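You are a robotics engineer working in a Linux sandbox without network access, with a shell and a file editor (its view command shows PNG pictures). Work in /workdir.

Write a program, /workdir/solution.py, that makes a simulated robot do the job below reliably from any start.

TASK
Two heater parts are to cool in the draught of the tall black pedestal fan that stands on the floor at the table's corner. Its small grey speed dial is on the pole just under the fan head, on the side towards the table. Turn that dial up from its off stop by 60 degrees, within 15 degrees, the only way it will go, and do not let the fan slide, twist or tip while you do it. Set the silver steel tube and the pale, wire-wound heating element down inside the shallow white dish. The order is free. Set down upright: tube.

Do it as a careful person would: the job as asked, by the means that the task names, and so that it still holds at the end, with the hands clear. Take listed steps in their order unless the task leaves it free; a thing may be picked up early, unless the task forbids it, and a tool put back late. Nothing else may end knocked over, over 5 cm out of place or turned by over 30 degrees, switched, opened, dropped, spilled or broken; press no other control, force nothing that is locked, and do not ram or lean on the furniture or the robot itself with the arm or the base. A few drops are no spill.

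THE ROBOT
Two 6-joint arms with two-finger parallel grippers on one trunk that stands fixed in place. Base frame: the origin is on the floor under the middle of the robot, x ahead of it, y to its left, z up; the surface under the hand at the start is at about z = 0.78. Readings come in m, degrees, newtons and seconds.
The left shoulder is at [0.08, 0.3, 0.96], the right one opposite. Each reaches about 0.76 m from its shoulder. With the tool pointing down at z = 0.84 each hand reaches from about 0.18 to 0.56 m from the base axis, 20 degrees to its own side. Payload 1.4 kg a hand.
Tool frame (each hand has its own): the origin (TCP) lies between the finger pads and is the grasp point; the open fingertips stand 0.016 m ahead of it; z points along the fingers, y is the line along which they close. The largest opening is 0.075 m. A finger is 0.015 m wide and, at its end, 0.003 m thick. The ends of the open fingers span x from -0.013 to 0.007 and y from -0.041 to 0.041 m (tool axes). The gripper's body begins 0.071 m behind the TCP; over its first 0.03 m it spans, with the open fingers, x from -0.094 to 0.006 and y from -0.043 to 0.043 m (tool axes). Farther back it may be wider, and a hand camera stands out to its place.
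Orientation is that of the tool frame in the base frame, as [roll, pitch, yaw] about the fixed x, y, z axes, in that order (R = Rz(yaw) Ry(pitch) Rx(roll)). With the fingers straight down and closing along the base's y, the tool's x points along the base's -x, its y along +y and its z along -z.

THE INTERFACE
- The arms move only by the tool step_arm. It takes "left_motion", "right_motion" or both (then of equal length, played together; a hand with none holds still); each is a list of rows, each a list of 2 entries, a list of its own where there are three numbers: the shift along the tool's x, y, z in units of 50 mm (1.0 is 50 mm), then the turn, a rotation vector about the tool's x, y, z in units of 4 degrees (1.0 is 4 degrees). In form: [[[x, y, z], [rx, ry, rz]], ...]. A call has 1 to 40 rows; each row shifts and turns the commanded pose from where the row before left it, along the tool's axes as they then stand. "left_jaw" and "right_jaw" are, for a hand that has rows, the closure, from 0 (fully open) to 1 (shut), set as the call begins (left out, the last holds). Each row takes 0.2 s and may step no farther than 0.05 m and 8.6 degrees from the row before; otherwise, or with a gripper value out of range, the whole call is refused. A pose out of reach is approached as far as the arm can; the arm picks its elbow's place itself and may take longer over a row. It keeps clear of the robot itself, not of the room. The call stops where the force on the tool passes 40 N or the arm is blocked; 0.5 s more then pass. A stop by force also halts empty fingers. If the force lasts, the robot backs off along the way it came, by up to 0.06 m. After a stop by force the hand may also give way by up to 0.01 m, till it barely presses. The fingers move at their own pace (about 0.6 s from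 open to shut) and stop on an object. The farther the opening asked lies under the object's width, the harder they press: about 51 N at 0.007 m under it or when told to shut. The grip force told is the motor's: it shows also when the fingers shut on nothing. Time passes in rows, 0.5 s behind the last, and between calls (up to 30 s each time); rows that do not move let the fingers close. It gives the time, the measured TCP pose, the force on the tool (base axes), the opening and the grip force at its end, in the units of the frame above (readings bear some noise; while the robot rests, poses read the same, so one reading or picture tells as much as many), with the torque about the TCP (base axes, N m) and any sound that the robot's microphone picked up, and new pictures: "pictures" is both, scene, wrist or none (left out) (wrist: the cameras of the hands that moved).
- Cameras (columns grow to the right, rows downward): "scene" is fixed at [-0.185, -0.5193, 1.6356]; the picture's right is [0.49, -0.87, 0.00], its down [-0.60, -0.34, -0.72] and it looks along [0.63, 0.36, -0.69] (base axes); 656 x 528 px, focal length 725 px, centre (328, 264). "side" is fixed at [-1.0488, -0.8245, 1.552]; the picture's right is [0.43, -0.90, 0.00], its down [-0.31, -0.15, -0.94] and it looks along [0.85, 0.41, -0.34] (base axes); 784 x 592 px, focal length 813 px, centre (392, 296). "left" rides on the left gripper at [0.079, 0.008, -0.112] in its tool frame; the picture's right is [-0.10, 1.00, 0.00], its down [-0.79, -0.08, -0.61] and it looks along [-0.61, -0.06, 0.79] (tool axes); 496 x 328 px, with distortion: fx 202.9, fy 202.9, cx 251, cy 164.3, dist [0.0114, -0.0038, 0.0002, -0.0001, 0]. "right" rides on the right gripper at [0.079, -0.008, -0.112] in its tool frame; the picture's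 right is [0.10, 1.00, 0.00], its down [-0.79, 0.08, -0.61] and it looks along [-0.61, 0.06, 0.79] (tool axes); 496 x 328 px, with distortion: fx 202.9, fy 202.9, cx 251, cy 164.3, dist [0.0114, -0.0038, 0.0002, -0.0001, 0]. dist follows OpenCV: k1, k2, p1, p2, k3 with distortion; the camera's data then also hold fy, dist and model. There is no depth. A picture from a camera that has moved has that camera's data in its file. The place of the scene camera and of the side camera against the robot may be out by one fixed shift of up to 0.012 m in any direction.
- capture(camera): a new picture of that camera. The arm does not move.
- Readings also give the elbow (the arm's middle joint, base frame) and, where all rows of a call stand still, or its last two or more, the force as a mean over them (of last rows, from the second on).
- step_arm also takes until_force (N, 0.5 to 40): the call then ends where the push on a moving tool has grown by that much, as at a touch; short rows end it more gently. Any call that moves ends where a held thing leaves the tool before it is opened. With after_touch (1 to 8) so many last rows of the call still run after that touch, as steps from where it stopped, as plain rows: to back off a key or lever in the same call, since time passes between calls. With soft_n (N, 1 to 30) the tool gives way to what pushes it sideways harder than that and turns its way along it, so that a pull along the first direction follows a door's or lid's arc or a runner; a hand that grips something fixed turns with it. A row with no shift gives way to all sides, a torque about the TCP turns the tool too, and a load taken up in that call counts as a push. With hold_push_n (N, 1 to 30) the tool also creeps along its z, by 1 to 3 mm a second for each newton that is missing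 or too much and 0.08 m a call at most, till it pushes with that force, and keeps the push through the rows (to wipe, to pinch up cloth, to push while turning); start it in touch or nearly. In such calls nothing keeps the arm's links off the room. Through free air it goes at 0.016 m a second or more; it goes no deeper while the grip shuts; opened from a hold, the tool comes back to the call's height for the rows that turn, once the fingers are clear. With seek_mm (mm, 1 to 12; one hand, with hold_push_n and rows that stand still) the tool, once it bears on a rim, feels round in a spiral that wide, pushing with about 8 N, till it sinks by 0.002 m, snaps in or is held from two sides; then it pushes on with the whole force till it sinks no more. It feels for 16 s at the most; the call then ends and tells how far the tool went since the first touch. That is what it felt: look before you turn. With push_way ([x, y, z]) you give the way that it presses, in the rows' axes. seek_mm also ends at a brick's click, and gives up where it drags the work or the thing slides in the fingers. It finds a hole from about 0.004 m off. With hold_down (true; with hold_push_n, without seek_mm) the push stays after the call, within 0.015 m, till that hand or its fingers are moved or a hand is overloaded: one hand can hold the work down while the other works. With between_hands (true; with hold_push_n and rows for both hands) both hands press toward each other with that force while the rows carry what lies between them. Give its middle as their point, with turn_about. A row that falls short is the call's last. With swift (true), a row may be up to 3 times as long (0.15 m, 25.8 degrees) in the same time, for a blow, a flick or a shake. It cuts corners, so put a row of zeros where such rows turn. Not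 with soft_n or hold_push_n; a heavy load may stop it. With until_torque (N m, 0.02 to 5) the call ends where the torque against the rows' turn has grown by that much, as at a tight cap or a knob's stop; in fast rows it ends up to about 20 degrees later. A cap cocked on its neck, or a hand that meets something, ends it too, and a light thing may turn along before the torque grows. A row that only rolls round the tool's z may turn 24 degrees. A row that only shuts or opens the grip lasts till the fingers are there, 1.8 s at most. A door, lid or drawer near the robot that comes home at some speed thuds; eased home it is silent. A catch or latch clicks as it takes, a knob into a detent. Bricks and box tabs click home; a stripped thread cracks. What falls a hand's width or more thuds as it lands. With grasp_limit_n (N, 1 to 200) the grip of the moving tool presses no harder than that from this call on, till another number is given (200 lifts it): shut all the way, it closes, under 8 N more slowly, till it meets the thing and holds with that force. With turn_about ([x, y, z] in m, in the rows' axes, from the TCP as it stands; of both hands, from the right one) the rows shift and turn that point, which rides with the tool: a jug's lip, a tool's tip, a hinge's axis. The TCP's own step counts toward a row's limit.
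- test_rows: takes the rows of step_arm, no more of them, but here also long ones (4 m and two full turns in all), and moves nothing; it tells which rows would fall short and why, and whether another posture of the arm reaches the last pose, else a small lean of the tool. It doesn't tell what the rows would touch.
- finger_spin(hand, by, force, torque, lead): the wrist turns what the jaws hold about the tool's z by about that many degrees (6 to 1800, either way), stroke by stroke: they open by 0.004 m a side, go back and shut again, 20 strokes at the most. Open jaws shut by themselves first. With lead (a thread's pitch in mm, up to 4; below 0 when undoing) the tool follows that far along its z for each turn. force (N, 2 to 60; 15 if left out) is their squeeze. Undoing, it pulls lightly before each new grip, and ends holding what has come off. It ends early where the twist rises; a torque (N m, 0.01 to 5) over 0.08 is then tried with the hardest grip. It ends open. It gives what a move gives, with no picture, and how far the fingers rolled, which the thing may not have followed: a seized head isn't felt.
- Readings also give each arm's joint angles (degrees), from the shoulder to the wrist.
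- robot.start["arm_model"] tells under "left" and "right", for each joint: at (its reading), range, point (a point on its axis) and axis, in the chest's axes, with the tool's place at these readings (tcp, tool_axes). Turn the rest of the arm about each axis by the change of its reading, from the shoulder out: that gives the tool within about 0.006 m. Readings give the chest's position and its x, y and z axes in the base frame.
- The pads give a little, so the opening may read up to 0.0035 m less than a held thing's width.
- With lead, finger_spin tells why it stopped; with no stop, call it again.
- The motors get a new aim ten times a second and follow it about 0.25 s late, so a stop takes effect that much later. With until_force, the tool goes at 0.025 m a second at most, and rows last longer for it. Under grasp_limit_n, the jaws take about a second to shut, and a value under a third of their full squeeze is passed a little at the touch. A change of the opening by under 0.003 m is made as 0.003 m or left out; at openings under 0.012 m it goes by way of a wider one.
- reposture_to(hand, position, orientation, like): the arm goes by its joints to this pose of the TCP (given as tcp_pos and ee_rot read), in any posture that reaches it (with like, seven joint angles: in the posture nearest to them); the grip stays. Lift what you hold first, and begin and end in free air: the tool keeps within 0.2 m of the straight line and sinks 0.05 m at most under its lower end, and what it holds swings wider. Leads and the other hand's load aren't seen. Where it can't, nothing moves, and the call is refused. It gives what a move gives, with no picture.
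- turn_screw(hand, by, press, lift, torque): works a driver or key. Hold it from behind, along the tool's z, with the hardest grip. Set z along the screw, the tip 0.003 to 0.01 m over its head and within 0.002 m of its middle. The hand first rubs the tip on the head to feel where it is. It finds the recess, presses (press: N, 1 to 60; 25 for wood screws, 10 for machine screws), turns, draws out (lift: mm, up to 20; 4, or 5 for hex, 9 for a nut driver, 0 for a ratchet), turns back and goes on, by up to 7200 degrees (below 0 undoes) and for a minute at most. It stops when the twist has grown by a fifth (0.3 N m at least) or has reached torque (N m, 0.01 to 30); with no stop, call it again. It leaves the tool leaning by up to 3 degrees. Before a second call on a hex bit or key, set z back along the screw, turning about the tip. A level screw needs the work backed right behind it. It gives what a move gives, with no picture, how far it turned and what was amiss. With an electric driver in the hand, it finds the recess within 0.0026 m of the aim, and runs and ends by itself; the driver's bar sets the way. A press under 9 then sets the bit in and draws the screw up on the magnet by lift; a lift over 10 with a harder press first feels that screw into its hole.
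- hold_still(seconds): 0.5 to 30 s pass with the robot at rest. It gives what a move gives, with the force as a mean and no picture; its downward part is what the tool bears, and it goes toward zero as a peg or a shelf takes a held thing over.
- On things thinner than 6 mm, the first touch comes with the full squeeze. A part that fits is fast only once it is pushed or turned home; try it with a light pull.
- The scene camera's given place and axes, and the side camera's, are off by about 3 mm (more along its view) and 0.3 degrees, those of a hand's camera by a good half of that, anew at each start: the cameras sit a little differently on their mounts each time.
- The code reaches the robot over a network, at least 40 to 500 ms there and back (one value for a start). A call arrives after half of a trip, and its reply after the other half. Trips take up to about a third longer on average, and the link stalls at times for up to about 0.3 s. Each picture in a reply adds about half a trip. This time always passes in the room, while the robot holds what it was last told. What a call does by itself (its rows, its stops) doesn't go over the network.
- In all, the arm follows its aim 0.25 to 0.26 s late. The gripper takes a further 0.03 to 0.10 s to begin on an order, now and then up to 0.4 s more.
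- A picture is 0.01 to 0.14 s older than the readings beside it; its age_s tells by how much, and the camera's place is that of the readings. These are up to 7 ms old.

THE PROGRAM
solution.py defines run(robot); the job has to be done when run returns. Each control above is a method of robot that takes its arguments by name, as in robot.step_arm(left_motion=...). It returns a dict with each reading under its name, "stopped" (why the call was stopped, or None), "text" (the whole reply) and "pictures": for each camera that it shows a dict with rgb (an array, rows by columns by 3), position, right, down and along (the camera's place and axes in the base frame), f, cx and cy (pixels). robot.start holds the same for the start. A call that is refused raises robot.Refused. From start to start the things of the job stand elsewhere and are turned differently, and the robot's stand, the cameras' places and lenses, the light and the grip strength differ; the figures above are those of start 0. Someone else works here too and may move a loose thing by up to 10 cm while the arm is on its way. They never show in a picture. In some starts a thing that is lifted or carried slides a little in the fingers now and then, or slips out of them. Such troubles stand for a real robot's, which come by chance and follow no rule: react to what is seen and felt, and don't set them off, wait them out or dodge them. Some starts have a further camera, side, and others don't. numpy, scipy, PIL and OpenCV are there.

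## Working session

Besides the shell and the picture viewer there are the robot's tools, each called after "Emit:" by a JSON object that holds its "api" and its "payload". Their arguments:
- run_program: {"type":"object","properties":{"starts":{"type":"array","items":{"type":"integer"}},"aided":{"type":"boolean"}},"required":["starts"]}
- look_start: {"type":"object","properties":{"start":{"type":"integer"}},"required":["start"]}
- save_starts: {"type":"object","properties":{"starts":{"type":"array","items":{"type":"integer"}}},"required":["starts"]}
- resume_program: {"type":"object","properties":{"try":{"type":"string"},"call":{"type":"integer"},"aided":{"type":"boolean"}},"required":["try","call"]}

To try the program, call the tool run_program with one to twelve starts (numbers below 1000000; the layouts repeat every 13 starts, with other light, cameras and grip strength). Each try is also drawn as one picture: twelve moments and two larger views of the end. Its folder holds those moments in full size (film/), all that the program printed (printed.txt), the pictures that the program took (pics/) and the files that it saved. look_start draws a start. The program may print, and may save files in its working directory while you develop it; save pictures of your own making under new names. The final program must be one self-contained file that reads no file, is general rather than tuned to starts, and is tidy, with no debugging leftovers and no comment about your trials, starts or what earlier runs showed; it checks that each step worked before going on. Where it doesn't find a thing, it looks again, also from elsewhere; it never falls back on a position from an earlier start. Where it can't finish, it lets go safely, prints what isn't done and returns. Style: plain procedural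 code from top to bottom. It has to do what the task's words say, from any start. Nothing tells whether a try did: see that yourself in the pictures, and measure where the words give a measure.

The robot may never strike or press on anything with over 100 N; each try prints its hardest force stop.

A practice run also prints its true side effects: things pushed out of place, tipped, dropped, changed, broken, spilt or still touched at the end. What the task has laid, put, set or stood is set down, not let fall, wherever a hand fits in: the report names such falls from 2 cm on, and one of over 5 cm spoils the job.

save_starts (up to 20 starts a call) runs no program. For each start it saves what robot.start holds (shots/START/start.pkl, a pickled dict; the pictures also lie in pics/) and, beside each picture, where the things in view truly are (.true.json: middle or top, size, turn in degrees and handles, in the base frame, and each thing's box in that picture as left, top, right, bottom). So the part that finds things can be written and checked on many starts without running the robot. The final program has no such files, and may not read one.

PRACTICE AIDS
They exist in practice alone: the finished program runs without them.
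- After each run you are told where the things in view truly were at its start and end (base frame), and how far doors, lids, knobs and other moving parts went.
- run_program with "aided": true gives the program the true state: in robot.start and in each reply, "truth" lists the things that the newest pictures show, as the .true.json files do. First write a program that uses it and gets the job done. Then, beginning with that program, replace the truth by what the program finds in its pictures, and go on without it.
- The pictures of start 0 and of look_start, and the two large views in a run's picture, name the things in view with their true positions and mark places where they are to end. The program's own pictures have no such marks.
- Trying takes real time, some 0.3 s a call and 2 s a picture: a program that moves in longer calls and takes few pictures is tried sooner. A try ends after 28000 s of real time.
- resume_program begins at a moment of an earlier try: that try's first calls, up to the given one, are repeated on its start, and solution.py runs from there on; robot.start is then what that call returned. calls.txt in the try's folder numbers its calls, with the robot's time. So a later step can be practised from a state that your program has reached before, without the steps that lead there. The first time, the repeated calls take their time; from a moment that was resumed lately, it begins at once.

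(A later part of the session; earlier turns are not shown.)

```bash
cd /workdir; cp final_022.py solution.py; cat src/p1.py
```

```text
"""Set the tube and the heating element down in the dish, and turn the fan's dial up by 60 degrees.

Edge models of the bench, the fan and the loose things are fitted to the pictures together with the errors of the arms
and the cameras. Every move is planned round what has been found, and every step is checked by sight or by feel.
"""
import numpy as np
import cv2
from scipy.sparse import csr_matrix
from scipy.sparse.csgraph import dijkstra
from scipy.spatial import cKDTree
from scipy.spatial.transform import Rotation

# ---------------------------------------------------------------- geometry

X, Y, Z = np.eye(3)
TABLE_Z = 0.78


def turn(axis, angle):
    """Rotation matrices about a unit axis; the angle (degrees) may be an array."""
    a = np.radians(np.asarray(angle, float))[..., None, None]
    k = np.cross(np.eye(3), axis)
    return np.eye(3) + np.sin(a) * k + (1 - np.cos(a)) * (k @ k)


def frame(rot, pos):
    rot, pos = np.asarray(rot, float), np.asarray(pos, float)
    out = np.zeros(np.broadcast_shapes(rot.shape[:-2], pos.shape[:-1]) + (4, 4))
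    out[..., :3, :3], out[..., :3, 3], out[..., 3, 3] = rot, pos, 1
    return out


def shift(pos):
    return frame(np.eye(3), pos)


def flat(x, y, yaw, z=TABLE_Z):
    """The frame of something that stands on a level surface."""
    return frame(turn(Z, yaw), np.stack(np.broadcast_arrays(x, y, z), -1))


def inverse(pose):
    rot = np.swapaxes(pose[..., :3, :3], -1, -2)
    return frame(rot, -(rot @ pose[..., :3, 3:])[..., 0])


def carry(pose, points):
    return points @ np.swapaxes(pose[..., :3, :3], -1, -2) + pose[..., None, :3, 3]


def rotvec(rot):
    return Rotation.from_matrix(rot).as_rotvec()


def rotmat(vec):
    return Rotation.from_rotvec(vec).as_matrix()


def yaw_of(pose):
    return np.degrees(np.arctan2(pose[..., 1, 0], pose[..., 0, 0]))


def unit(v):
    return v / np.maximum(np.linalg.norm(v, axis=-1, keepdims=True), 1e-12)


def between(a, b, s):
    """Poses at the fractions s of the straight way from a to b."""
    s = np.asarray(s, float)[:, None]
    vec = rotvec(a[:3, :3].T @ b[:3, :3])
    return frame(a[:3, :3] @ rotmat(s * vec), a[:3, 3] + s * (b[:3, 3] - a[:3, 3]))


def apart(a, b):
    """Distance (m) and angle (degrees) between poses."""
    cos = ((a[..., :3, :3] * b[..., :3, :3]).sum((-1, -2)) - 1) / 2
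    return np.linalg.norm(a[..., :3, 3] - b[..., :3, 3], axis=-1), np.degrees(np.arccos(np.clip(cos, -1, 1)))


def combos(*values):
    return [g.ravel() for g in np.meshgrid(*values, indexing="ij")]


# ---------------------------------------------------------------- the arms

HANDS = ("right", "left")
SIDE = {"right": -1, "left": 1}
UPPER_ARM, FOREARM, FOREARM_OFFSET, WRIST_LINK = 0.264, 0.245, 0.06, 0.074
WRIST_TO_TCP = np.array([0.044, 0, 0.1663])
JOINT_LOW = np.array([-145, -88, 14, -88, -88, -118.0])
JOINT_HIGH = np.array([145, 118, 175, 88, 88, 118.0])
FULL_OPENING = 0.075


def arm_base(hand):
    return np.array([0.06, 0.3 * SIDE[hand], 0.96])


def link_frames(hand, q):
    """Frames of upper arm, forearm, wrist link and tool for joint angles q (the right arm's signs)."""
    q = np.moveaxis(np.asarray(q, float), -1, 0)
    upper = frame(turn(Z, q[0]), arm_base(hand)) @ frame(turn(Y, q[1]), 0.02 * X)
    fore = upper @ frame(turn(Y, q[2]), UPPER_ARM * Z)
    wrist = fore @ frame(turn(Y, q[3]), FOREARM * Z - FOREARM_OFFSET * X) @ shift(WRIST_LINK * Z)
    tool = wrist @ frame(turn(X, q[4]) @ turn(Z, q[5]), 0 * Z) @ shift(WRIST_TO_TCP)
    return upper, fore, wrist, tool


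def joint_margin(q):
    """How many degrees the joints keep from their limits and from a tight fold (below 0: out of reach)."""
    fold = np.maximum(q[..., 1] + 15, 140 - q[..., 2])
    return np.minimum(np.minimum(q - JOINT_LOW, JOINT_HIGH - q).min(-1), fold)


def solve_joints(hand, pose):
    """The joint angles for tool poses."""
    rot = pose[..., :3, :3]
    w = pose[..., :3, 3] - rot @ WRIST_TO_TCP - arm_base(hand)
    q1 = np.degrees(np.arctan2(w[..., 1], w[..., 0]))
    m = turn(Z, -q1) @ rot
    pitch = np.arctan2(m[..., 0, 2], m[..., 2, 2]) % (2 * np.pi)
    out = np.hypot(w[..., 0], w[..., 1]) - 0.02 - WRIST_LINK * np.sin(pitch)
    up = w[..., 2] - WRIST_LINK * np.cos(pitch)
    fore = np.hypot(FOREARM, FOREARM_OFFSET)
    bend = np.arccos(np.clip((out ** 2 + up ** 2 - UPPER_ARM ** 2 - fore ** 2) / (2 * UPPER_ARM * fore), -1, 1))
    q2 = np.arctan2(out, up) - np.arctan2(fore * np.sin(bend), UPPER_ARM + fore * np.cos(bend))
    q3 = bend + np.arctan2(FOREARM_OFFSET, FOREARM)
    return np.degrees(np.stack([np.radians(q1), q2, q3, pitch - q2 - q3, -np.arcsin(np.clip(m[..., 1, 2], -1, 1)),
                                np.arctan2(m[..., 1, 0], m[..., 1, 1])], -1))


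def beads(a, b, n):
    return np.linspace(np.array(a, float), np.array(b, float), n)


def hand_balls(hand, opening):
    """Balls (x, y, z, radius) in the tool frame that cover the gripper."""
    balls = [beads([-0.044, 0, -0.1, 0.034], [-0.044, 0, -0.166, 0.036], 3),
             beads([0.0, 0.008 * SIDE[hand], -0.12, 0.009], [0.06, 0.008 * SIDE[hand], -0.124, 0.009], 4),
             [[0.087, 0.008 * SIDE[hand], -0.122, 0.018]]]
    for s in (-1, 1):
        y = opening / 2
        balls += [beads([-0.005, s * 0.031, -0.076, 0.015], [-0.082, s * 0.031, -0.076, 0.015], 4),
                  beads([-0.003, s * (y + 0.012), -0.066, 0.013], [-0.082, s * (y + 0.012), -0.066, 0.013], 4),
                  beads([0.003, s * (y + 0.001), 0.013, 0.003], [-0.002, s * (y + 0.009), -0.046, 0.01], 7),
                  beads([-0.006, s * (y + 0.001), 0.011, 0.003], [-0.058, s * (y + 0.009), -0.048, 0.01], 7)]
    return np.vstack(balls + [[[-0.005, 0, -0.076, 0.015], [-0.082, 0, -0.076, 0.015]]])


LINK_BALLS = (beads([0, 0, 0.05, 0.045], [0, 0, UPPER_ARM, 0.052], 5),
              beads([-FOREARM_OFFSET, 0, 0.03, 0.05], [-FOREARM_OFFSET, 0, FOREARM, 0.042], 6),
              np.array([[-0.03, 0, -0.05, 0.036], [-0.04, 0, 0, 0.036], [-0.07, 0, 0, 0.038]]))


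def body_balls(hand, q, opening, load=None):
    """Centres and radii of the balls that cover an arm, its gripper and its load."""
    tool_balls = hand_balls(hand, opening) if load is None else np.vstack([hand_balls(hand, opening), load])
    parts = LINK_BALLS + (tool_balls,)
    centres = [carry(f, b[:, :3]) for f, b in zip(link_frames(hand, q), parts)]
    return np.concatenate(centres, -2), np.concatenate([b[:, 3] for b in parts])


# ---------------------------------------------------------------- obstacles: (shape, frame, half sizes, extra room)

DIAL_Z, DIAL_OUT, DIAL_RADIUS, DIAL_HALF = 0.955, 0.049, 0.0137, 0.0048
POLE_RADIUS, HEAD_Z, CAGE_OUT, CAGE_RADIUS = 0.0167, 1.171, 0.2, 0.29
TUBE_RADIUS, FOOT_RADIUS, TUBE_HEIGHT = 0.0177, 0.0195, 0.0955
ELEMENT_HALF = np.array([0.05, 0.0155, 0.0155])
BENCH_WIDTH, POST = 0.367, ([0.078, -0.36, 0], [0.122, -0.315, 1.2])
END_FOR_END = frame(turn(Y, 180), TUBE_HEIGHT * Z)
ON_EDGE = frame(turn(X, -57), ELEMENT_HALF * Y) @ shift(-ELEMENT_HALF * Y)
DISH_HALF, DISH_HEIGHT, DISH_WALL, DISH_FLOOR = np.array([0.095, 0.075]), 0.034, 0.0095, 0.004


def block(pose, low, high, room=0.0):
    low, high = np.array(low, float), np.array(high, float)
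    return "block", pose @ shift((low + high) / 2), (high - low) / 2, room


def rod(pose, radius, low, high, room=0.0):
    return "rod", pose @ shift((low + high) / 2 * Z), np.array([radius, radius, (high - low) / 2]), room


def object_obstacles(name, pose, room):
    """The fan's frame is on the floor under the pole, with x the way that it blows. The bench's is at the corner of its
    top, with x along the edge that faces the fan. A loose thing's is in the middle of its underside."""
    if name == "fan":
        head = pose @ frame(turn(Y, 90), HEAD_Z * Z)
        return [rod(pose, POLE_RADIUS, 0, HEAD_Z, room), block(pose, [-0.02, -0.02, 0.91], [0.02, 0.02, 1.0], room + 0.01),
                rod(head, 0.0675, -0.115, 0.12, room), ("cage", *rod(head, CAGE_RADIUS, CAGE_OUT - 0.08, CAGE_OUT + 0.08, room)[1:])]
    if name == "bench":
        return [block(pose, [0, -1.2, -0.8], [2.5, 0, 0]), block(pose, *POST, room),
                block(pose, [0, -0.9, 0.48], [2.5, -0.327, 0.55], room)]
    if name == "tube":
        return [rod(pose, TUBE_RADIUS + 0.001, 0, TUBE_HEIGHT, room)]
    if name == "element":
        return [block(pose, -ELEMENT_HALF * [1, 1, 0], ELEMENT_HALF * [1, 1, 2], room)]
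    (a, b), w, h = DISH_HALF, DISH_WALL, DISH_HEIGHT
    return [block(pose, [-a, -b, 0], [a, w - b, h], room), block(pose, [-a, b - w, 0], [a, b, h], room),
            block(pose, [-a, -b, 0], [w - a, b, h], room), block(pose, [a - w, -b, 0], [a, b, h], room)]


def thing_balls(name):
    """Balls that cover a part, in its own frame."""
    if name == "tube":
        return beads([0, 0, 0.017, 0.021], [0, 0, TUBE_HEIGHT - 0.015, 0.02], 5)
    return beads([-0.036, 0, ELEMENT_HALF[2], 0.02], [0.036, 0, ELEMENT_HALF[2], 0.02], 5)


def lying(name, slope=0):
    """A part's frame when it lies along x with its middle over the origin, at this slope with its low end on the ground."""
    length, radius, down = (TUBE_HEIGHT, FOOT_RADIUS, TUBE_HEIGHT / 2) if name == "tube" else ELEMENT_HALF * [2, 1, 1]
    height = length / 2 * np.abs(np.sin(np.radians(slope))) + radius * np.cos(np.radians(slope))
    on_side = turn(Z, 90) @ turn(X, 90) if name == "tube" else np.eye(3)
    return frame(turn(Y, slope) @ on_side, np.multiply.outer(height, Z)) @ shift(-down * Z)


def toppled(name, poses):
    return name == "tube" and np.all(poses[..., 2, 2] < 0.95)


def wall_gap(poses, name):
    """How far a part keeps inside the walls, at these poses in the dish's frame."""
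    shape = lathe((FOOT_RADIUS, 0), (TUBE_RADIUS, TUBE_HEIGHT)) if name == "tube" else rectangle(*ELEMENT_HALF)
    return (DISH_HALF - DISH_WALL - np.abs(carry(poses, shape)[..., :2])).min((-1, -2))


def arm_obstacles(hand, q, room):
    upper, fore, wrist, tool = link_frames(hand, q)
    return [rod(upper, 0.052, -0.05, UPPER_ARM + 0.05, room), block(wrist, [-0.1, -0.04, -0.1], [0.01, 0.04, 0.04], room),
            rod(fore @ shift(-FOREARM_OFFSET * X), 0.05, -0.02, FOREARM + 0.04, room),
            block(tool, [-0.095, -0.06, -0.2], [0.1, 0.06, 0.016], room)]


DECK = block(np.eye(4), [-0.1, -0.43, 0.81], [0.155, 0.43, 0.87], 0.005)
MAST = rod(shift([-0.02, 0, 0]), 0.05, 0, 1.7, 0.02)


def distance(obstacle, points):
    shape, pose, half, room = obstacle
    x, y, z = np.abs(np.tensordot(pose[:3, :3], points - pose[:3, 3], (0, -1)))
    if shape == "block":
        beyond = [x - half[0], y - half[1], z - half[2]]
    else:
        radius = np.sqrt(x * x + y * y)
        depth = half[2] if shape == "rod" else np.interp(radius, [0.145, 0.235, 0.29], [0.08, 0.062, 0.02])
        beyond = [radius - half[0], z - depth]
    return np.sqrt(sum(np.maximum(d, 0) ** 2 for d in beyond)) + np.minimum(np.max(beyond, 0), 0) - room


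def gap(obstacles, centres, radii, most=0.05):
    """The least distance between sets of balls and the obstacles, counted up to a limit."""
    points, sizes = centres.reshape(-1, 3), np.broadcast_to(radii, centres.shape[:-1]).ravel()
    columns, margins = np.ascontiguousarray(points.T, np.float32), (sizes + most).astype(np.float32)
    least = np.full(len(points), most)
    for obstacle in obstacles:
        _, pose, half, room = obstacle
        bounds = zip(columns, pose[:3, 3].tolist(), (np.abs(pose[:3, :3]) @ half + room).tolist())
        near = np.flatnonzero(np.all([np.abs(c - middle) - extent < margins for c, middle, extent in bounds], 0))
        least[near] = np.minimum(least[near], distance(obstacle, points[near]) - sizes[near])
    return least.reshape(centres.shape[:-1]).min(-1)


def clearance(hand, q, opening, obstacles, load=None):
    return gap(obstacles, *body_balls(hand, q, opening, load))


def plan_joint_path(hand, start, goal, opening, obstacles, load=None, wish=0.03):
    """Tool poses along a clear way through joint space, found in a random road map; None if there is none."""
    weight, ends = np.array([1, 1, 0.8, 0.5, 0.4, 0.25]) / 120, np.array([start, goal])
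    end_gaps = clearance(hand, ends, opening, obstacles, load)
    least = min(end_gaps.min() - 0.002, 0.005)

    def best_route(nodes, i, j, checks):
        way = np.linspace(nodes[i], nodes[j], checks + 2)[1:-1]
        free = clearance(hand, way, opening, obstacles, load)
        crowding = (np.maximum(1 - free / wish, 0) ** 2).mean(0)
        cost = 0.005 + np.linalg.norm((nodes[i] - nodes[j]) * weight, axis=-1) * (1 + 10 * crowding)
        clear = (free.min(0) > least) & (joint_margin(way).min(0) > -3)
        graph = csr_matrix((cost[clear], (i[clear], j[clear])), (len(nodes), len(nodes)))
        before, route = dijkstra(graph, False, len(nodes) - 1, True)[1], [0]
        while before[route[-1]] >= 0:
            route.append(before[route[-1]])
        return nodes[route] if len(route) > 1 else None

    direct, rng = np.linspace(start, goal, 40), np.random.default_rng(0)
    enough = np.clip(np.linspace(*end_gaps, 40) - 0.003, least, wish)
    if np.all(clearance(hand, direct, opening, obstacles, load) > enough) and joint_margin(direct).min() > -3:
        return link_frames(hand, direct)[3]
    for count in (250, 500, 800):
        nodes = start + rng.uniform(-0.3, 1.3, (6 * count, 1)).clip(0, 1) * (goal - start)
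        nodes += rng.normal(size=nodes.shape) * rng.uniform(3, 35, (len(nodes), 1)) * [0.5, 1, 1, 1, 1, 1]
        nodes = nodes[(joint_margin(nodes) > 8) & (nodes[:, 2] > 40)]
        nodes = nodes[clearance(hand, nodes, opening, obstacles, load) > least + 0.01]
        nodes = np.vstack([start, nodes[:count], goal])
        j = cKDTree(nodes * weight).query(nodes * weight, min(12, len(nodes)))[1]
        pairs = np.unique(np.sort(np.c_[np.repeat(j[:, 0], j.shape[1] - 1), j[:, 1:].ravel()], 1), axis=0)
        route = best_route(nodes, *pairs.T, 4)
        if route is not None:
            route = best_route(route, *np.triu_indices(len(route), 1), 40)
        if route is not None:
            return link_frames(hand, np.vstack([np.linspace(a, b, 30) for a, b in zip(route, route[1:])]))[3]
    return None
```

```bash
cd /workdir; cat src/p2.py
```

```text
# ---------------------------------------------------------------- what is believed
# One Gaussian holds the place (x, y, yaw, z, pitch, roll) of each object, the pose error of each fixed camera, and for
# each arm its joint offsets, its joint slack, a shift of the whole arm, and the error of its camera's mount.

PARTS = ("element", "tube")
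THINGS = ("dish",) + PARTS
OBJECTS = ("bench", "fan") + THINGS
SIZES = {"right": 21, "left": 21, "scene": 6, "side": 6, **dict.fromkeys(OBJECTS, 6)}
SLOT = {name: np.arange(end - size, end) for (name, size), end in zip(SIZES.items(), np.cumsum(list(SIZES.values())))}
SLACK = np.array([0.2, 0.3, 0.35, 0.55, 0.45, 0.35])


def read_pose(reply, hand):
    rot = Rotation.from_euler("xyz", reply[hand + "_ee_rot"], degrees=True).as_matrix()
    return frame(rot, reply[hand + "_tcp_pos"])


def first_belief(reply):
    """The arms read best where they start: there the shift of the whole arm cancels the joint offsets."""
    spread = np.eye(sum(SIZES.values()))
    for name in ("scene", "side"):
        spread[SLOT[name], SLOT[name]] = [0.005] * 3 + [0.007] * 3
    for hand in HANDS:
        slot = SLOT[hand]
        spread[slot, slot] = np.r_[0.8, 0.5, 0.6, 1.8, 2.8, 2.8, SLACK, [0.002] * 3, [0.003] * 3, [0.0015] * 3]
        q = solve_joints(hand, read_pose(reply, hand))
        tips = link_frames(hand, q + np.vstack([np.zeros(6), np.eye(6)]))[3][:, :3, 3]
        spread[slot[12:15]] -= (tips[1:] - tips[0]).T @ spread[slot[:6]]
    return np.zeros(len(spread)), spread @ spread.T


def true_pose(state, hand, reading):
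    """Where the tool really is when it reads as this pose."""
    error = state[..., SLOT[hand]]
    q = solve_joints(hand, reading) + error[..., :6] + error[..., 6:12]
    return shift(error[..., 12:15]) @ link_frames(hand, q)[3]


def reading_joints(state, hand, pose):
    """What the joints read when the tool really is at this pose."""
    error = state[SLOT[hand]]
    return solve_joints(hand, shift(-error[12:15]) @ pose) - error[:6] - error[6:12]


def pose_of(values):
    x, y, yaw, z, pitch, roll = np.moveaxis(values, -1, 0)
    return flat(x, y, yaw, z) @ frame(turn(Y, pitch) @ turn(X, roll), 0 * Z)


def values_of(pose):
    (x, y, z), (a, b, c) = np.moveaxis(pose[..., :3, 3], -1, 0), np.moveaxis(pose[..., 2, :3], -1, 0)
    return np.stack([x, y, yaw_of(pose), z, *np.degrees([np.arctan2(-a, np.hypot(b, c)), np.arctan2(b, c)])], -1)


def place_of(state, name):
    return pose_of(state[..., SLOT[name]])


def camera_of(state, view):
    error = state[..., SLOT[view["name"]][-6:]]
    camera = view["camera"] @ frame(rotmat(error[..., :3]), error[..., 3:])
    if view["name"] not in HANDS:
        return camera
    return true_pose(state, view["name"], view["reading"]) @ inverse(view["reading"]) @ camera


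def assume(belief, slot, mean, spread):
    """A belief in which these entries are started afresh."""
    state, cov = belief[0].copy(), belief[1].copy()
    state[slot], cov[slot], cov[:, slot] = mean, 0, 0
    cov[slot, slot] = np.square(spread)
    return state, cov


def loosen(belief, slot, keep, spread):
    """A belief in which these entries have wandered: they keep a share of their value and gain some doubt."""
    state, cov = belief[0].copy(), belief[1].copy()
    state[slot] *= keep
    cov[slot] *= keep
    cov[:, slot] *= keep
    cov[slot, slot] += np.square(spread)
    return state, cov


# ---------------------------------------------------------------- pictures


def project(view, camera, points):
    """Pixels of points; those behind or far beside the lens land outside the picture."""
    p = carry(inverse(camera), points)
    xy = p[..., :2] / np.maximum(p[..., 2:], 0.005)
    r = np.minimum(xy[..., :1] ** 2 + xy[..., 1:] ** 2, 3)
    return xy * (1 + view["dist"][0] * r + view["dist"][1] * r * r) * view["focal"] + view["centre"]


def sample(image, pixels):
    """Interpolated picture values at pixels of any array shape; zero outside."""
    points = np.clip(pixels, -9, 9999).reshape(-1, 2).astype(np.float32)
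    grid = np.pad(points, ((0, 512 - len(points) % 512), (0, 0))).reshape(-1, 512, 2)
    values = cv2.remap(image, grid, None, cv2.INTER_LINEAR).reshape(grid.shape[0] * 512, -1)
    return values[:len(points)].reshape(pixels.shape[:-1] + image.shape[2:])


def corners(low, high):
    return np.stack(combos(*zip(low, high)), -1).astype(float)


def cover(view, pose, points, grow=3):
    """Mark as hidden the part of the picture that the convex body with these corners takes up."""
    pixels = np.clip(project(view, view["camera"], carry(pose, points)), -4000, 4000)
    hull = cv2.convexHull(pixels.round().astype(np.int32))
    cv2.fillConvexPoly(view["free"], hull, 0)
    cv2.polylines(view["free"], [hull], True, 0, 2 * grow + 1)


def camera_frame(picture):
    axes = np.array([picture[k] for k in ("right", "down", "along")]).T
    return frame(Rotation.from_matrix(axes).as_matrix(), picture["position"])


def make_view(reply, name):
    """A picture (as logarithms, so that light does not matter) with its camera, and with the robot masked out."""
    picture = reply["pictures"][name]
    rgb = picture["rgb"].astype(np.float32)
    view = {"name": name, "camera": camera_frame(picture), "dist": picture.get("dist", (0, 0)),
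            "centre": np.array([picture["cx"], picture["cy"]]),
            "focal": np.array([picture["f"], picture.get("fy", picture["f"])]),
            "image": np.log(cv2.GaussianBlur(rgb, (0, 0), 0.6) + 10), "evidence": None,
            "free": np.pad(np.ones(np.subtract(rgb.shape[:2], 4), np.float32), 2)}
    if name in HANDS:
        tool = view["reading"] = read_pose(reply, name)
        half = reply[name + "_width"] / 2
        finger = np.vstack([corners([-0.006, half, 0.015], [0.007, half + 0.003, 0.015]),
                            corners([-0.08, half, -0.075], [0.009, half + 0.022, -0.061])])
        for body in (finger, finger * [1, -1, 1], corners([-0.094, -0.046, -0.09], [0.009, 0.046, -0.061])):
            cover(view, tool, body)
        return view
    cover(view, DECK[1], corners(-DECK[2], DECK[2]), 1)
    for hand in HANDS:
        centres, radii = body_balls(hand, solve_joints(hand, read_pose(reply, hand)), reply[hand + "_width"])
        sizes = picture["f"] * (radii + 0.004) / np.maximum(carry(inverse(view["camera"]), centres)[:, 2], 0.1)
        for pixel, size in zip(np.clip(project(view, view["camera"], centres), -4000, 4000), sizes):
            cv2.circle(view["free"], pixel.astype(int).tolist(), int(size), 0, -1)
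    return view


# ---------------------------------------------------------------- edge models
# A model gives, for an eye in the object's frame, one row for each point on an edge: its place, the edge's
# direction, and what lies to the left of it as the eye sees it (1: the brighter side, -1: the darker, 0: either).


def circle(radius, z, count=24):
    a = np.linspace(0, 2 * np.pi, count, endpoint=False)
    return np.stack([radius * np.cos(a), radius * np.sin(a), np.full(count, z)], -1)


def rectangle(a, b, z):
    return np.array([[-a, -b, z], [a, -b, z], [a, b, z], [-a, b, z]])


def lathe(*rings):
    return np.vstack([circle(radius, z) for radius, z in rings])


def facing(points, height):
    """Points turned from about z to about x, at this height."""
    return points[:, [2, 0, 1]] + height * Z


def trace(path, sign, step, closed=True):
    path = np.vstack([path, path[:1]] if closed else [path])
    way = np.r_[0, np.cumsum(np.linalg.norm(np.diff(path, axis=0), axis=1))]
    count = max(int(round(way[-1] / step)), 1)
    marks = (np.arange(count) + 0.5) / count * way[-1]
    points = np.stack([np.interp(marks, way, c) for c in path.T], -1)
    return np.c_[points, unit(np.diff(path, axis=0))[np.searchsorted(way, marks) - 1], np.full(count, sign)]


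def outline(points, eye, sign, step, along=None):
    """The silhouette of a convex body, with the body to its left; if an axis is given, only the parts along it."""
    ahead = unit(points.mean(0) - eye)
    right = unit(np.cross(ahead, [0.3, 0.2, 1]))
    rays = (points - eye) / np.maximum((points - eye) @ ahead, 0.005)[:, None]
    plane = np.stack([rays @ right, rays @ np.cross(right, ahead)], -1).astype(np.float32)
    edges = trace(points[cv2.convexHull(plane, returnPoints=False)[:, 0]], sign, step)
    return edges if along is None else edges[np.abs(edges[:, 3:6] @ along) > 0.9]


def fan_edges(eye):
    box = np.vstack([corners(-half, half) for half in [0.03, 0.03, 0.055] - 0.008 * (1 - np.eye(3))]) + DIAL_Z * Z
    motor = facing(lathe((0.055, -0.115), (0.0675, -0.071), (0.0675, 0.1), (0.052, 0.115)), HEAD_Z)
    edges = [outline(lathe((POLE_RADIUS, 0.1), (POLE_RADIUS, 0.88)), eye, -1, 0.025, Z),
             outline(lathe((POLE_RADIUS, 1.02), (POLE_RADIUS, 1.07)), eye, -1, 0.012, Z),
             trace(circle(0.2, 0.017), 0, 0.045), outline(box, eye, -1, 0.007), outline(motor, eye, -1, 0.02)]
    sight = eye - [DIAL_OUT, 0, DIAL_Z]
    if np.linalg.norm(sight) < 0.35:
        rims = [(DIAL_RADIUS - inset, DIAL_OUT + s * (DIAL_HALF - 0.002 + inset)) for s in (-1, 1) for inset in (0, 0.002)]
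        edges.append(outline(facing(lathe(*rims), DIAL_Z), eye, 0, 0.002))
        if unit(sight)[0] > 0.1:
            for centre in circle(0.0256, 0, 6)[:4]:
                edges.append(trace(facing(rectangle(0.0099, 0.0054, 0.0316) + centre, DIAL_Z), 1, 0.004))
    else:
        for side in (1, -1):
            hoop = trace(facing(circle(CAGE_RADIUS - 0.002, CAGE_OUT - 0.002, 90), HEAD_Z), side, 0.05)
            hoop[:, :3] += side * 0.004 * unit(np.cross(eye - hoop[:, :3], hoop[:, 3:6]))
            edges.append(hoop)
    return np.vstack(edges)


def bench_edges(eye):
    rim = np.array([[0, -BENCH_WIDTH, 0], [0, 0, 0], [0.9, 0, 0]])
    edges = [trace(rim, -1, 0.015, False), outline(corners(*POST).clip(max=0.3), eye, 0, 0.04, Z)]
    for side, outward, depth in ((rim[:2], -X, 0.028), (rim[1:], Y, 0.068)):
        if eye @ outward > 0.3 * eye[2]:
            edges.append(trace(side - depth * Z, -1, 0.03, False))
    return np.vstack(edges)


def dish_edges(eye):
    foot = trace(rectangle(*(DISH_HALF - 0.006), 0), 1, 0.016)
    foot = foot[(np.cross(foot[:, 3:6], Z) * unit(eye - foot[:, :3])).sum(1) > 0.35]
    return np.vstack([trace(rectangle(*DISH_HALF, DISH_HEIGHT), 1, 0.01),
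                      trace(rectangle(*(DISH_HALF - DISH_WALL), DISH_HEIGHT), -1, 0.01), foot])


def tube_edges(eye, fallen=False):
    """The steel mirrors what is round it: from afar it looks dark, and lying down its flanks do."""
    close = np.linalg.norm(eye) < 0.25
    body, rings = outline(lathe((TUBE_RADIUS, 0.004 * (not fallen)), (TUBE_RADIUS, TUBE_HEIGHT)), eye, 0, 0.005), []
    body[:, 6] = -1 * (np.abs(body[:, 5]) > 0.9 if fallen else not close)
    if eye[2] > TUBE_HEIGHT + 0.02:
        body, rings = body[body[:, 2] < TUBE_HEIGHT - 0.003], [trace(circle(TUBE_RADIUS - 0.0009, TUBE_HEIGHT), -1, 0.004)]
    if eye[2] < -0.02:
        body, rings = body[body[:, 2] > 0.003], [trace(circle(TUBE_RADIUS - 0.0009, 0), 1, 0.004)]
    if close and not fallen:
        rings.append(outline(lathe((FOOT_RADIUS, 0.0005), (FOOT_RADIUS, 0.003)), eye, 0, 0.005))
    return np.vstack([body] + rings)


def element_edges(eye):
    middle = ELEMENT_HALF[2] * Z
    edges = [outline(corners([-0.042, -0.0142, -0.0142], [0.042, 0.0142, 0.0142]) + middle, eye, 0, 0.006, X)]
    for side in turn(X, [0, 90, 180, 270]):
        if unit((eye - middle) * [0.35, 1, 1]) @ side[:, 2] > 0.55:
            coil = trace(rectangle(0.038, 0.009, 0.0095) @ side.T + middle, -1, 0.006)
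            plates = trace(rectangle(0.0417, 0.012, 0.0155) @ side.T + middle, -1, 0.003)
            edges += [coil[np.abs(coil[:, 3]) > 0.9], plates[np.abs(plates[:, 3]) < 0.1]]
    if np.linalg.norm(eye) < 0.25:
        whole = outline(corners([-0.0497, -0.0149, -0.0149], [0.0497, 0.0149, 0.0149]) + middle, eye, 0, 0.004)
        edges.append(whole[np.abs(whole[:, 0]) > 0.043])
    return np.vstack(edges)


def model_of(name, pose):
    if toppled(name, pose):
        return lambda eye: tube_edges(eye, True)
    return {"fan": fan_edges, "bench": bench_edges, "dish": dish_edges, "tube": tube_edges, "element": element_edges}[name]


DARK_SPOTS = {"tube": lathe((0.008, TUBE_HEIGHT), (0.012, TUBE_HEIGHT)),
              "element": np.stack(combos(np.linspace(-0.033, 0.033, 12), *[[-0.004, 0.004]] * 2), -1) + ELEMENT_HALF[2] * Z}


# ---------------------------------------------------------------- fitting the models to pictures


def edge_pixels(view, eye, edges):
    """Where the edge points lie in the picture and the direction to their left; eye: the camera in their frame."""
    pixels = project(view, eye, edges[:, :3])
    along = unit(project(view, eye, edges[:, :3] + 0.001 * edges[:, 3:6]) - pixels)
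    return pixels, np.stack([along[..., 1], -along[..., 0]], -1)


def find_edges(view, eye, edges, reach):
    """For each edge point: its pixel and normal, how far along the normal an edge lies, and how clear that is."""
    pixels, normals = edge_pixels(view, eye, edges)
    marks = np.arange(-reach - 1.5, reach + 1.6, 0.5)
    line = pixels[:, None] + marks[:, None] * normals[:, None]
    beside = normals[:, None, ::-1] * [1, -1]
    colours = sum(sample(view["image"], line + k * beside) for k in (-1, 0, 1)) / 3
    step, sign = colours[:, 4:] - colours[:, :-4], edges[:, 6:]
    strength = np.where(sign == 0, np.hypot(step.mean(-1), 2 * step.std(-1)), step.mean(-1) * sign)
    strength *= sample(view["free"], line[:, 2:-2]) > 0.99
    marks, left, middle, right = marks[3:-3], strength[:, :-2], strength[:, 1:-1], strength[:, 2:]
    peaks = np.where((middle > left) & (middle >= right), np.tanh(middle / 0.11), 0)
    rows, best = np.arange(len(edges)), np.argmax(peaks * np.exp(-(marks / reach) ** 2), 1)
    a, b, c = left[rows, best], middle[rows, best], right[rows, best]
    offsets = marks[best] + 0.25 * (a - c) / np.minimum(a - 2 * b + c, -1e-9)
    return pixels, normals, np.clip(offsets, -reach, reach), np.maximum(peaks[rows, best], 0)


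def obstacles_of(state, names, room):
    return [obstacle for name in names for obstacle in object_obstacles(name, place_of(state, name), room)]


def in_sight(view, camera, points, shades):
    """Which points are in the picture and hidden neither by the robot nor by these obstacles."""
    seen = sample(view["free"], project(view, camera, points)) > 0.99
    rays = camera[:3, 3] - points[seen, None]
    steps = np.r_[np.arange(0.008, 0.1, 0.008), np.arange(0.1, 1.3, 0.025)][:, None]
    rays = points[seen, None] + unit(rays) * np.minimum(steps, np.linalg.norm(rays, axis=-1, keepdims=True))
    seen[seen] = np.all([distance(obstacle, rays).min(1) > -0.001 for obstacle in [DECK] + shades], 0)
    return seen


def visible_edges(state, view, name, known):
    camera, pose = camera_of(state, view), place_of(state, name)
    edges = model_of(name, pose)((inverse(pose) @ camera)[:3, 3])
    pixels = project(view, camera, carry(pose, edges[:, :3]))
    edges = edges[np.unique(np.c_[pixels // 2, edges[:, 6]], axis=0, return_index=True)[1]]
    shades = obstacles_of(state, known, -0.002)
    if name == "fan":
        shades = [obstacle for obstacle in shades if obstacle[0] != "cage"]
        shades.append(rod(pose @ frame(turn(Y, 90), DIAL_Z * Z), DIAL_RADIUS - 0.002, DIAL_OUT - 0.003, DIAL_OUT + 0.003))
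    return edges[in_sight(view, camera, carry(pose, edges[:, :3]), shades)]


def unexplained(state, view, known):
    """The picture with the edges of these objects masked out, so that they cannot be taken for something else."""
    free = view["free"].copy()
    for name in known:
        edges, eye = visible_edges(state, view, name, known), eyes_of(state, view, name)
        ends = edges[:, None, :3] + edges[:, None, 3:6] * [[-0.008], [0.008]]
        cv2.polylines(free, project(view, eye, ends).round().astype(np.int32), False, 0, 3)
    return {**view, "free": free, "evidence": None}


def darkness(state, views, name, known):
    """How much darker than the bench around it the tube's bore or the element's coil looks, where it shows best."""
    pose, shades, options = place_of(state, name), obstacles_of(state, known, -0.002), [(0, 0)]
    for view in views:
        camera, shades_of_grey = camera_of(state, view), []
        for points in (carry(pose, DARK_SPOTS[name]), carry(pose, lathe((0.06, 0), (0.075, 0)))):
            points = points[in_sight(view, camera, points, shades)]
            shades_of_grey.append(sample(view["image"], project(view, camera, points)).mean(-1))
        dark, pale = shades_of_grey
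        if len(dark) > 15 and len(pale) > 5:
            options.append((len(dark) / np.linalg.norm((camera - pose)[:3, 3]), np.percentile(pale, 75) - np.median(dark)))
    return max(options)[1]


def groove_depth(state, view, top):
    """How clearly the tube's streaks break off and come back just before an end, as they do at the bead round its foot."""
    eye = (END_FOR_END if top else np.eye(4)) @ eyes_of(state, view, "tube")
    along, around = np.arange(-0.006, 0.025, 0.0005), np.degrees(np.arctan2(eye[1, 3], eye[0, 3])) + np.arange(-65, 66, 5)
    pixels = project(view, eye, turn(Z, around) @ X * TUBE_RADIUS + along[:, None, None] * Z)
    if eye[2, 3] < 0 or sample(view["free"], pixels).mean() < 0.9:
        return 0
    grey = np.exp(sample(view["image"], pixels).mean(-1))
    grey -= grey.mean(1, keepdims=True)
    streaks = grey[along > 0.012].mean(0)
    like = np.clip(grey @ streaks / (streaks @ streaks + 1), 0, 1)
    banks = np.minimum(np.maximum.accumulate(like), np.maximum.accumulate(like[::-1])[::-1])
    return (banks - like)[along < 0.012].max()


def brassiness(state, view, known):
    """How clearly the element's terminals show at each end of its top, +y side, underside and -y side (nan: unseen)."""
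    pose, camera, scores = place_of(state, "element"), camera_of(state, view), np.full((4, 2), np.nan)
    shades = obstacles_of(state, [name for name in known if name != "element"], -0.002)
    patch = np.stack(combos(np.linspace(0.0435, 0.0495, 5), np.linspace(-0.012, 0.012, 17), [ELEMENT_HALF[2]]), -1)
    for face, end in np.ndindex(scores.shape):
        side = pose @ frame(turn(X, -90 * face) @ turn(Z, 180 * end), ELEMENT_HALF[2] * Z)
        points = carry(side, patch)
        if unit(camera[:3, 3] - points.mean(0)) @ side[:3, 2] > 0.35 and in_sight(view, camera, points, shades).mean() > 0.8:
            yellow = sample(view["image"], project(view, camera, points)) @ [0.5, 0.5, -1]
            scores[face, end] = np.percentile(yellow, 88) - np.percentile(yellow, 30)
    return scores


def evidence_maps(view):
    """Half-size maps of how much an edge of each direction and kind stands out, for 5 tolerances."""
    image, maps = cv2.pyrDown(view["image"]), []
    gx, gy = cv2.Sobel(image, cv2.CV_32F, 1, 0) / 4, cv2.Sobel(image, cv2.CV_32F, 0, 1) / 4
    for a in np.arange(16) * np.pi / 8:
        across, along = gx * np.cos(a) + gy * np.sin(a), gy * np.cos(a) - gx * np.sin(a)
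        skew = 2 * np.sqrt((along ** 2).mean(-1))
        maps.append([across.mean(-1) - skew, np.sqrt((across ** 2).mean(-1)) - skew])
    maps = np.tanh(np.maximum(np.array(maps, np.float32), 0) / 0.1).reshape((32,) + image.shape[:2])
    free = cv2.erode(view["free"], np.ones((3, 3)))[::2, ::2]
    levels = []
    for size in (1, 3, 5, 9, 15):
        kernel = cv2.getStructuringElement(cv2.MORPH_ELLIPSE, (size, size))
        spread = np.array([cv2.blur(cv2.dilate(m * free, kernel), (size, size)) for m in maps])
        spread = spread.reshape((16, 2) + free.shape)
        levels.append((100 * free * (spread - 0.7 * spread.mean(0) - 0.2)).astype(np.int8))
    return np.array(levels)


def match(view, model, eyes, metres, pixels, most=50):
    """Scores for many poses of the camera in an object's frame, with a tolerance in metres plus pixels."""
    if view["evidence"] is None:
        view["evidence"] = evidence_maps(view)
    height, width = view["evidence"].shape[-2:]
    scores, groups = np.zeros(len(eyes)), np.round(unit(eyes[:, :3, 3]) * 5) @ [1, 11, 121]
    for group in np.unique(groups):
        members = np.flatnonzero(groups == group)
        edges = model(eyes[members, :3, 3].mean(0))
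        if len(edges) == 0:
            continue
        edges = edges[::len(edges) // most + 1]
        spots, normals = edge_pixels(view, eyes[members], edges)
        ranges = np.linalg.norm(edges[:, :3] - eyes[members, None, :3, 3], axis=-1)
        level = np.searchsorted([1.5, 3, 6, 11], pixels + metres * view["focal"][0] / ranges)
        way = np.round(np.arctan2(normals[..., 1], normals[..., 0]) * 8 / np.pi).astype(int) + 8 * (edges[:, 6] < 0)
        u, v = np.moveaxis(np.clip(spots / 2 + 0.5, 0, [width - 1, height - 1]).astype(int), -1, 0)
        scores[members] = view["evidence"][level, way % 16, (edges[:, 6] == 0) * 1, v, u].mean(1) / 100
    return scores


def eyes_of(states, view, name):
    return inverse(place_of(states, name)) @ camera_of(states, view)


def refine(belief, state, views, names, known, reaches=(6, 4, 3, 2, 2)):
    """Fit the edges from this state on. Returns the new belief, a score, and each object's (found, visible) edges."""
    mean, cov = belief
    prior, nudges = np.linalg.inv(cov), 0.01 * np.sqrt(np.diag(cov))
    for index, reach in enumerate(reaches):
        if index in (0, 2):
            parts = [(view, name, visible_edges(state, view, name, known)) for view in views for name in names]
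        hessian, pull, tally = prior.copy(), prior @ (mean - state), {name: np.zeros(2) for name in names}
        for view, name, edges in parts:
            if len(edges) < 4:
                continue
            slot = np.r_[SLOT[view["name"]], SLOT[name]]
            pixels, normals, offsets, clear = find_edges(view, eyes_of(state, view, name), edges, reach)
            moved = project(view, eyes_of(state + np.diag(nudges)[slot], view, name), edges[:, :3])
            slopes = ((moved - pixels) * normals).sum(-1) / nudges[slot, None]
            weights = clear / (1 + (3 * offsets / reach) ** 2) * min(0.6, 40 / len(edges))
            hessian[np.ix_(slot, slot)] += slopes * weights @ slopes.T
            pull[slot] += slopes @ (weights * offsets)
            showing = 0.7 if toppled(name, place_of(state, name)) else 1
            tally[name] += (clear * np.exp(-(offsets / 1.5) ** 2)).sum(), showing * len(edges)
        state = state + np.linalg.solve(hessian, pull)
    score = sum(found - 0.3 * visible for found, visible in tally.values()) - (state - mean) @ prior @ (state - mean)
    return (state, np.linalg.inv(hessian)), score, tally


def align(belief, views, names, known, hints=()):
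    """Search the likely states for the one that fits the pictures best, and refine it."""
    rng, (mean, cov) = np.random.default_rng(0), belief
    root, draws = np.linalg.cholesky(cov), np.zeros((1, len(mean)))
    for width, tolerance in ((1.1, 7), (0.4, 4), (0.2, 2)):
        draws = np.vstack([draws, np.repeat(draws, 600 // len(draws), 0) + width * rng.normal(size=(600, len(mean)))])
        states = mean + draws @ root.T
        scores = sum(match(view, model_of(name, place_of(mean, name)), eyes_of(states, view, name), 0, tolerance, 90)
                     for view in views for name in names)
        draws = draws[np.argsort(-scores)[:20]]
    starts = [mean, *hints, *(mean + draws[:2] @ root.T)]
    return max((refine(belief, start, views, names, known) for start in starts), key=lambda fit: fit[1])


def search(belief, views, name, places, step, swing, count=4):
    """The best few distinct places for an object, from a grid with these steps (m, degrees). What shows well in one
    picture counts for more than what shows poorly in all."""
    (state, cov), rng = belief, np.random.default_rng(0)
    states = state + rng.normal(size=(30, len(state))) @ np.linalg.cholesky(cov).T
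    doubts = [0.8 * view["focal"][0] * np.linalg.norm(camera_of(states, view)[:, :3, 2].std(0)) for view in views]

    def score(places, metres):
        total = 0
        for view, doubt in zip(views, doubts):
            eyes = inverse(pose_of(places)) @ camera_of(state, view)
            fit = match(view, model_of(name, pose_of(places[0])), eyes, metres, doubt)
            if name in DARK_SPOTS and not toppled(name, pose_of(places[0])):
                grey = view["image"].mean(-1)
                dark = (np.percentile(grey, 90) - grey).clip(0.1, 1).astype(np.float32) * view["free"]
                fit = (fit + 0.1) * sample(dark, project(view, eyes, DARK_SPOTS[name][::5])).mean(1)
            total = total + fit * np.abs(fit)
        return total

    scores, found = score(places, 0.6 * step), []
    for _ in range(3 * count):
        best = places[np.argmax(scores)]
        scores[np.linalg.norm(places[:, :2] - best[:2], axis=1) < 1.6 * step] *= 0.35
        near = best + rng.uniform(-1, 1, (150, 6)) * [step, step, swing, 0, 0, 0]
        near_scores = score(near, 0.15 * step)
        found.append((near_scores.max(), near[np.argmax(near_scores)]))
    return [place for _, place in sorted(found, key=lambda f: -f[0])[:count]]
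```

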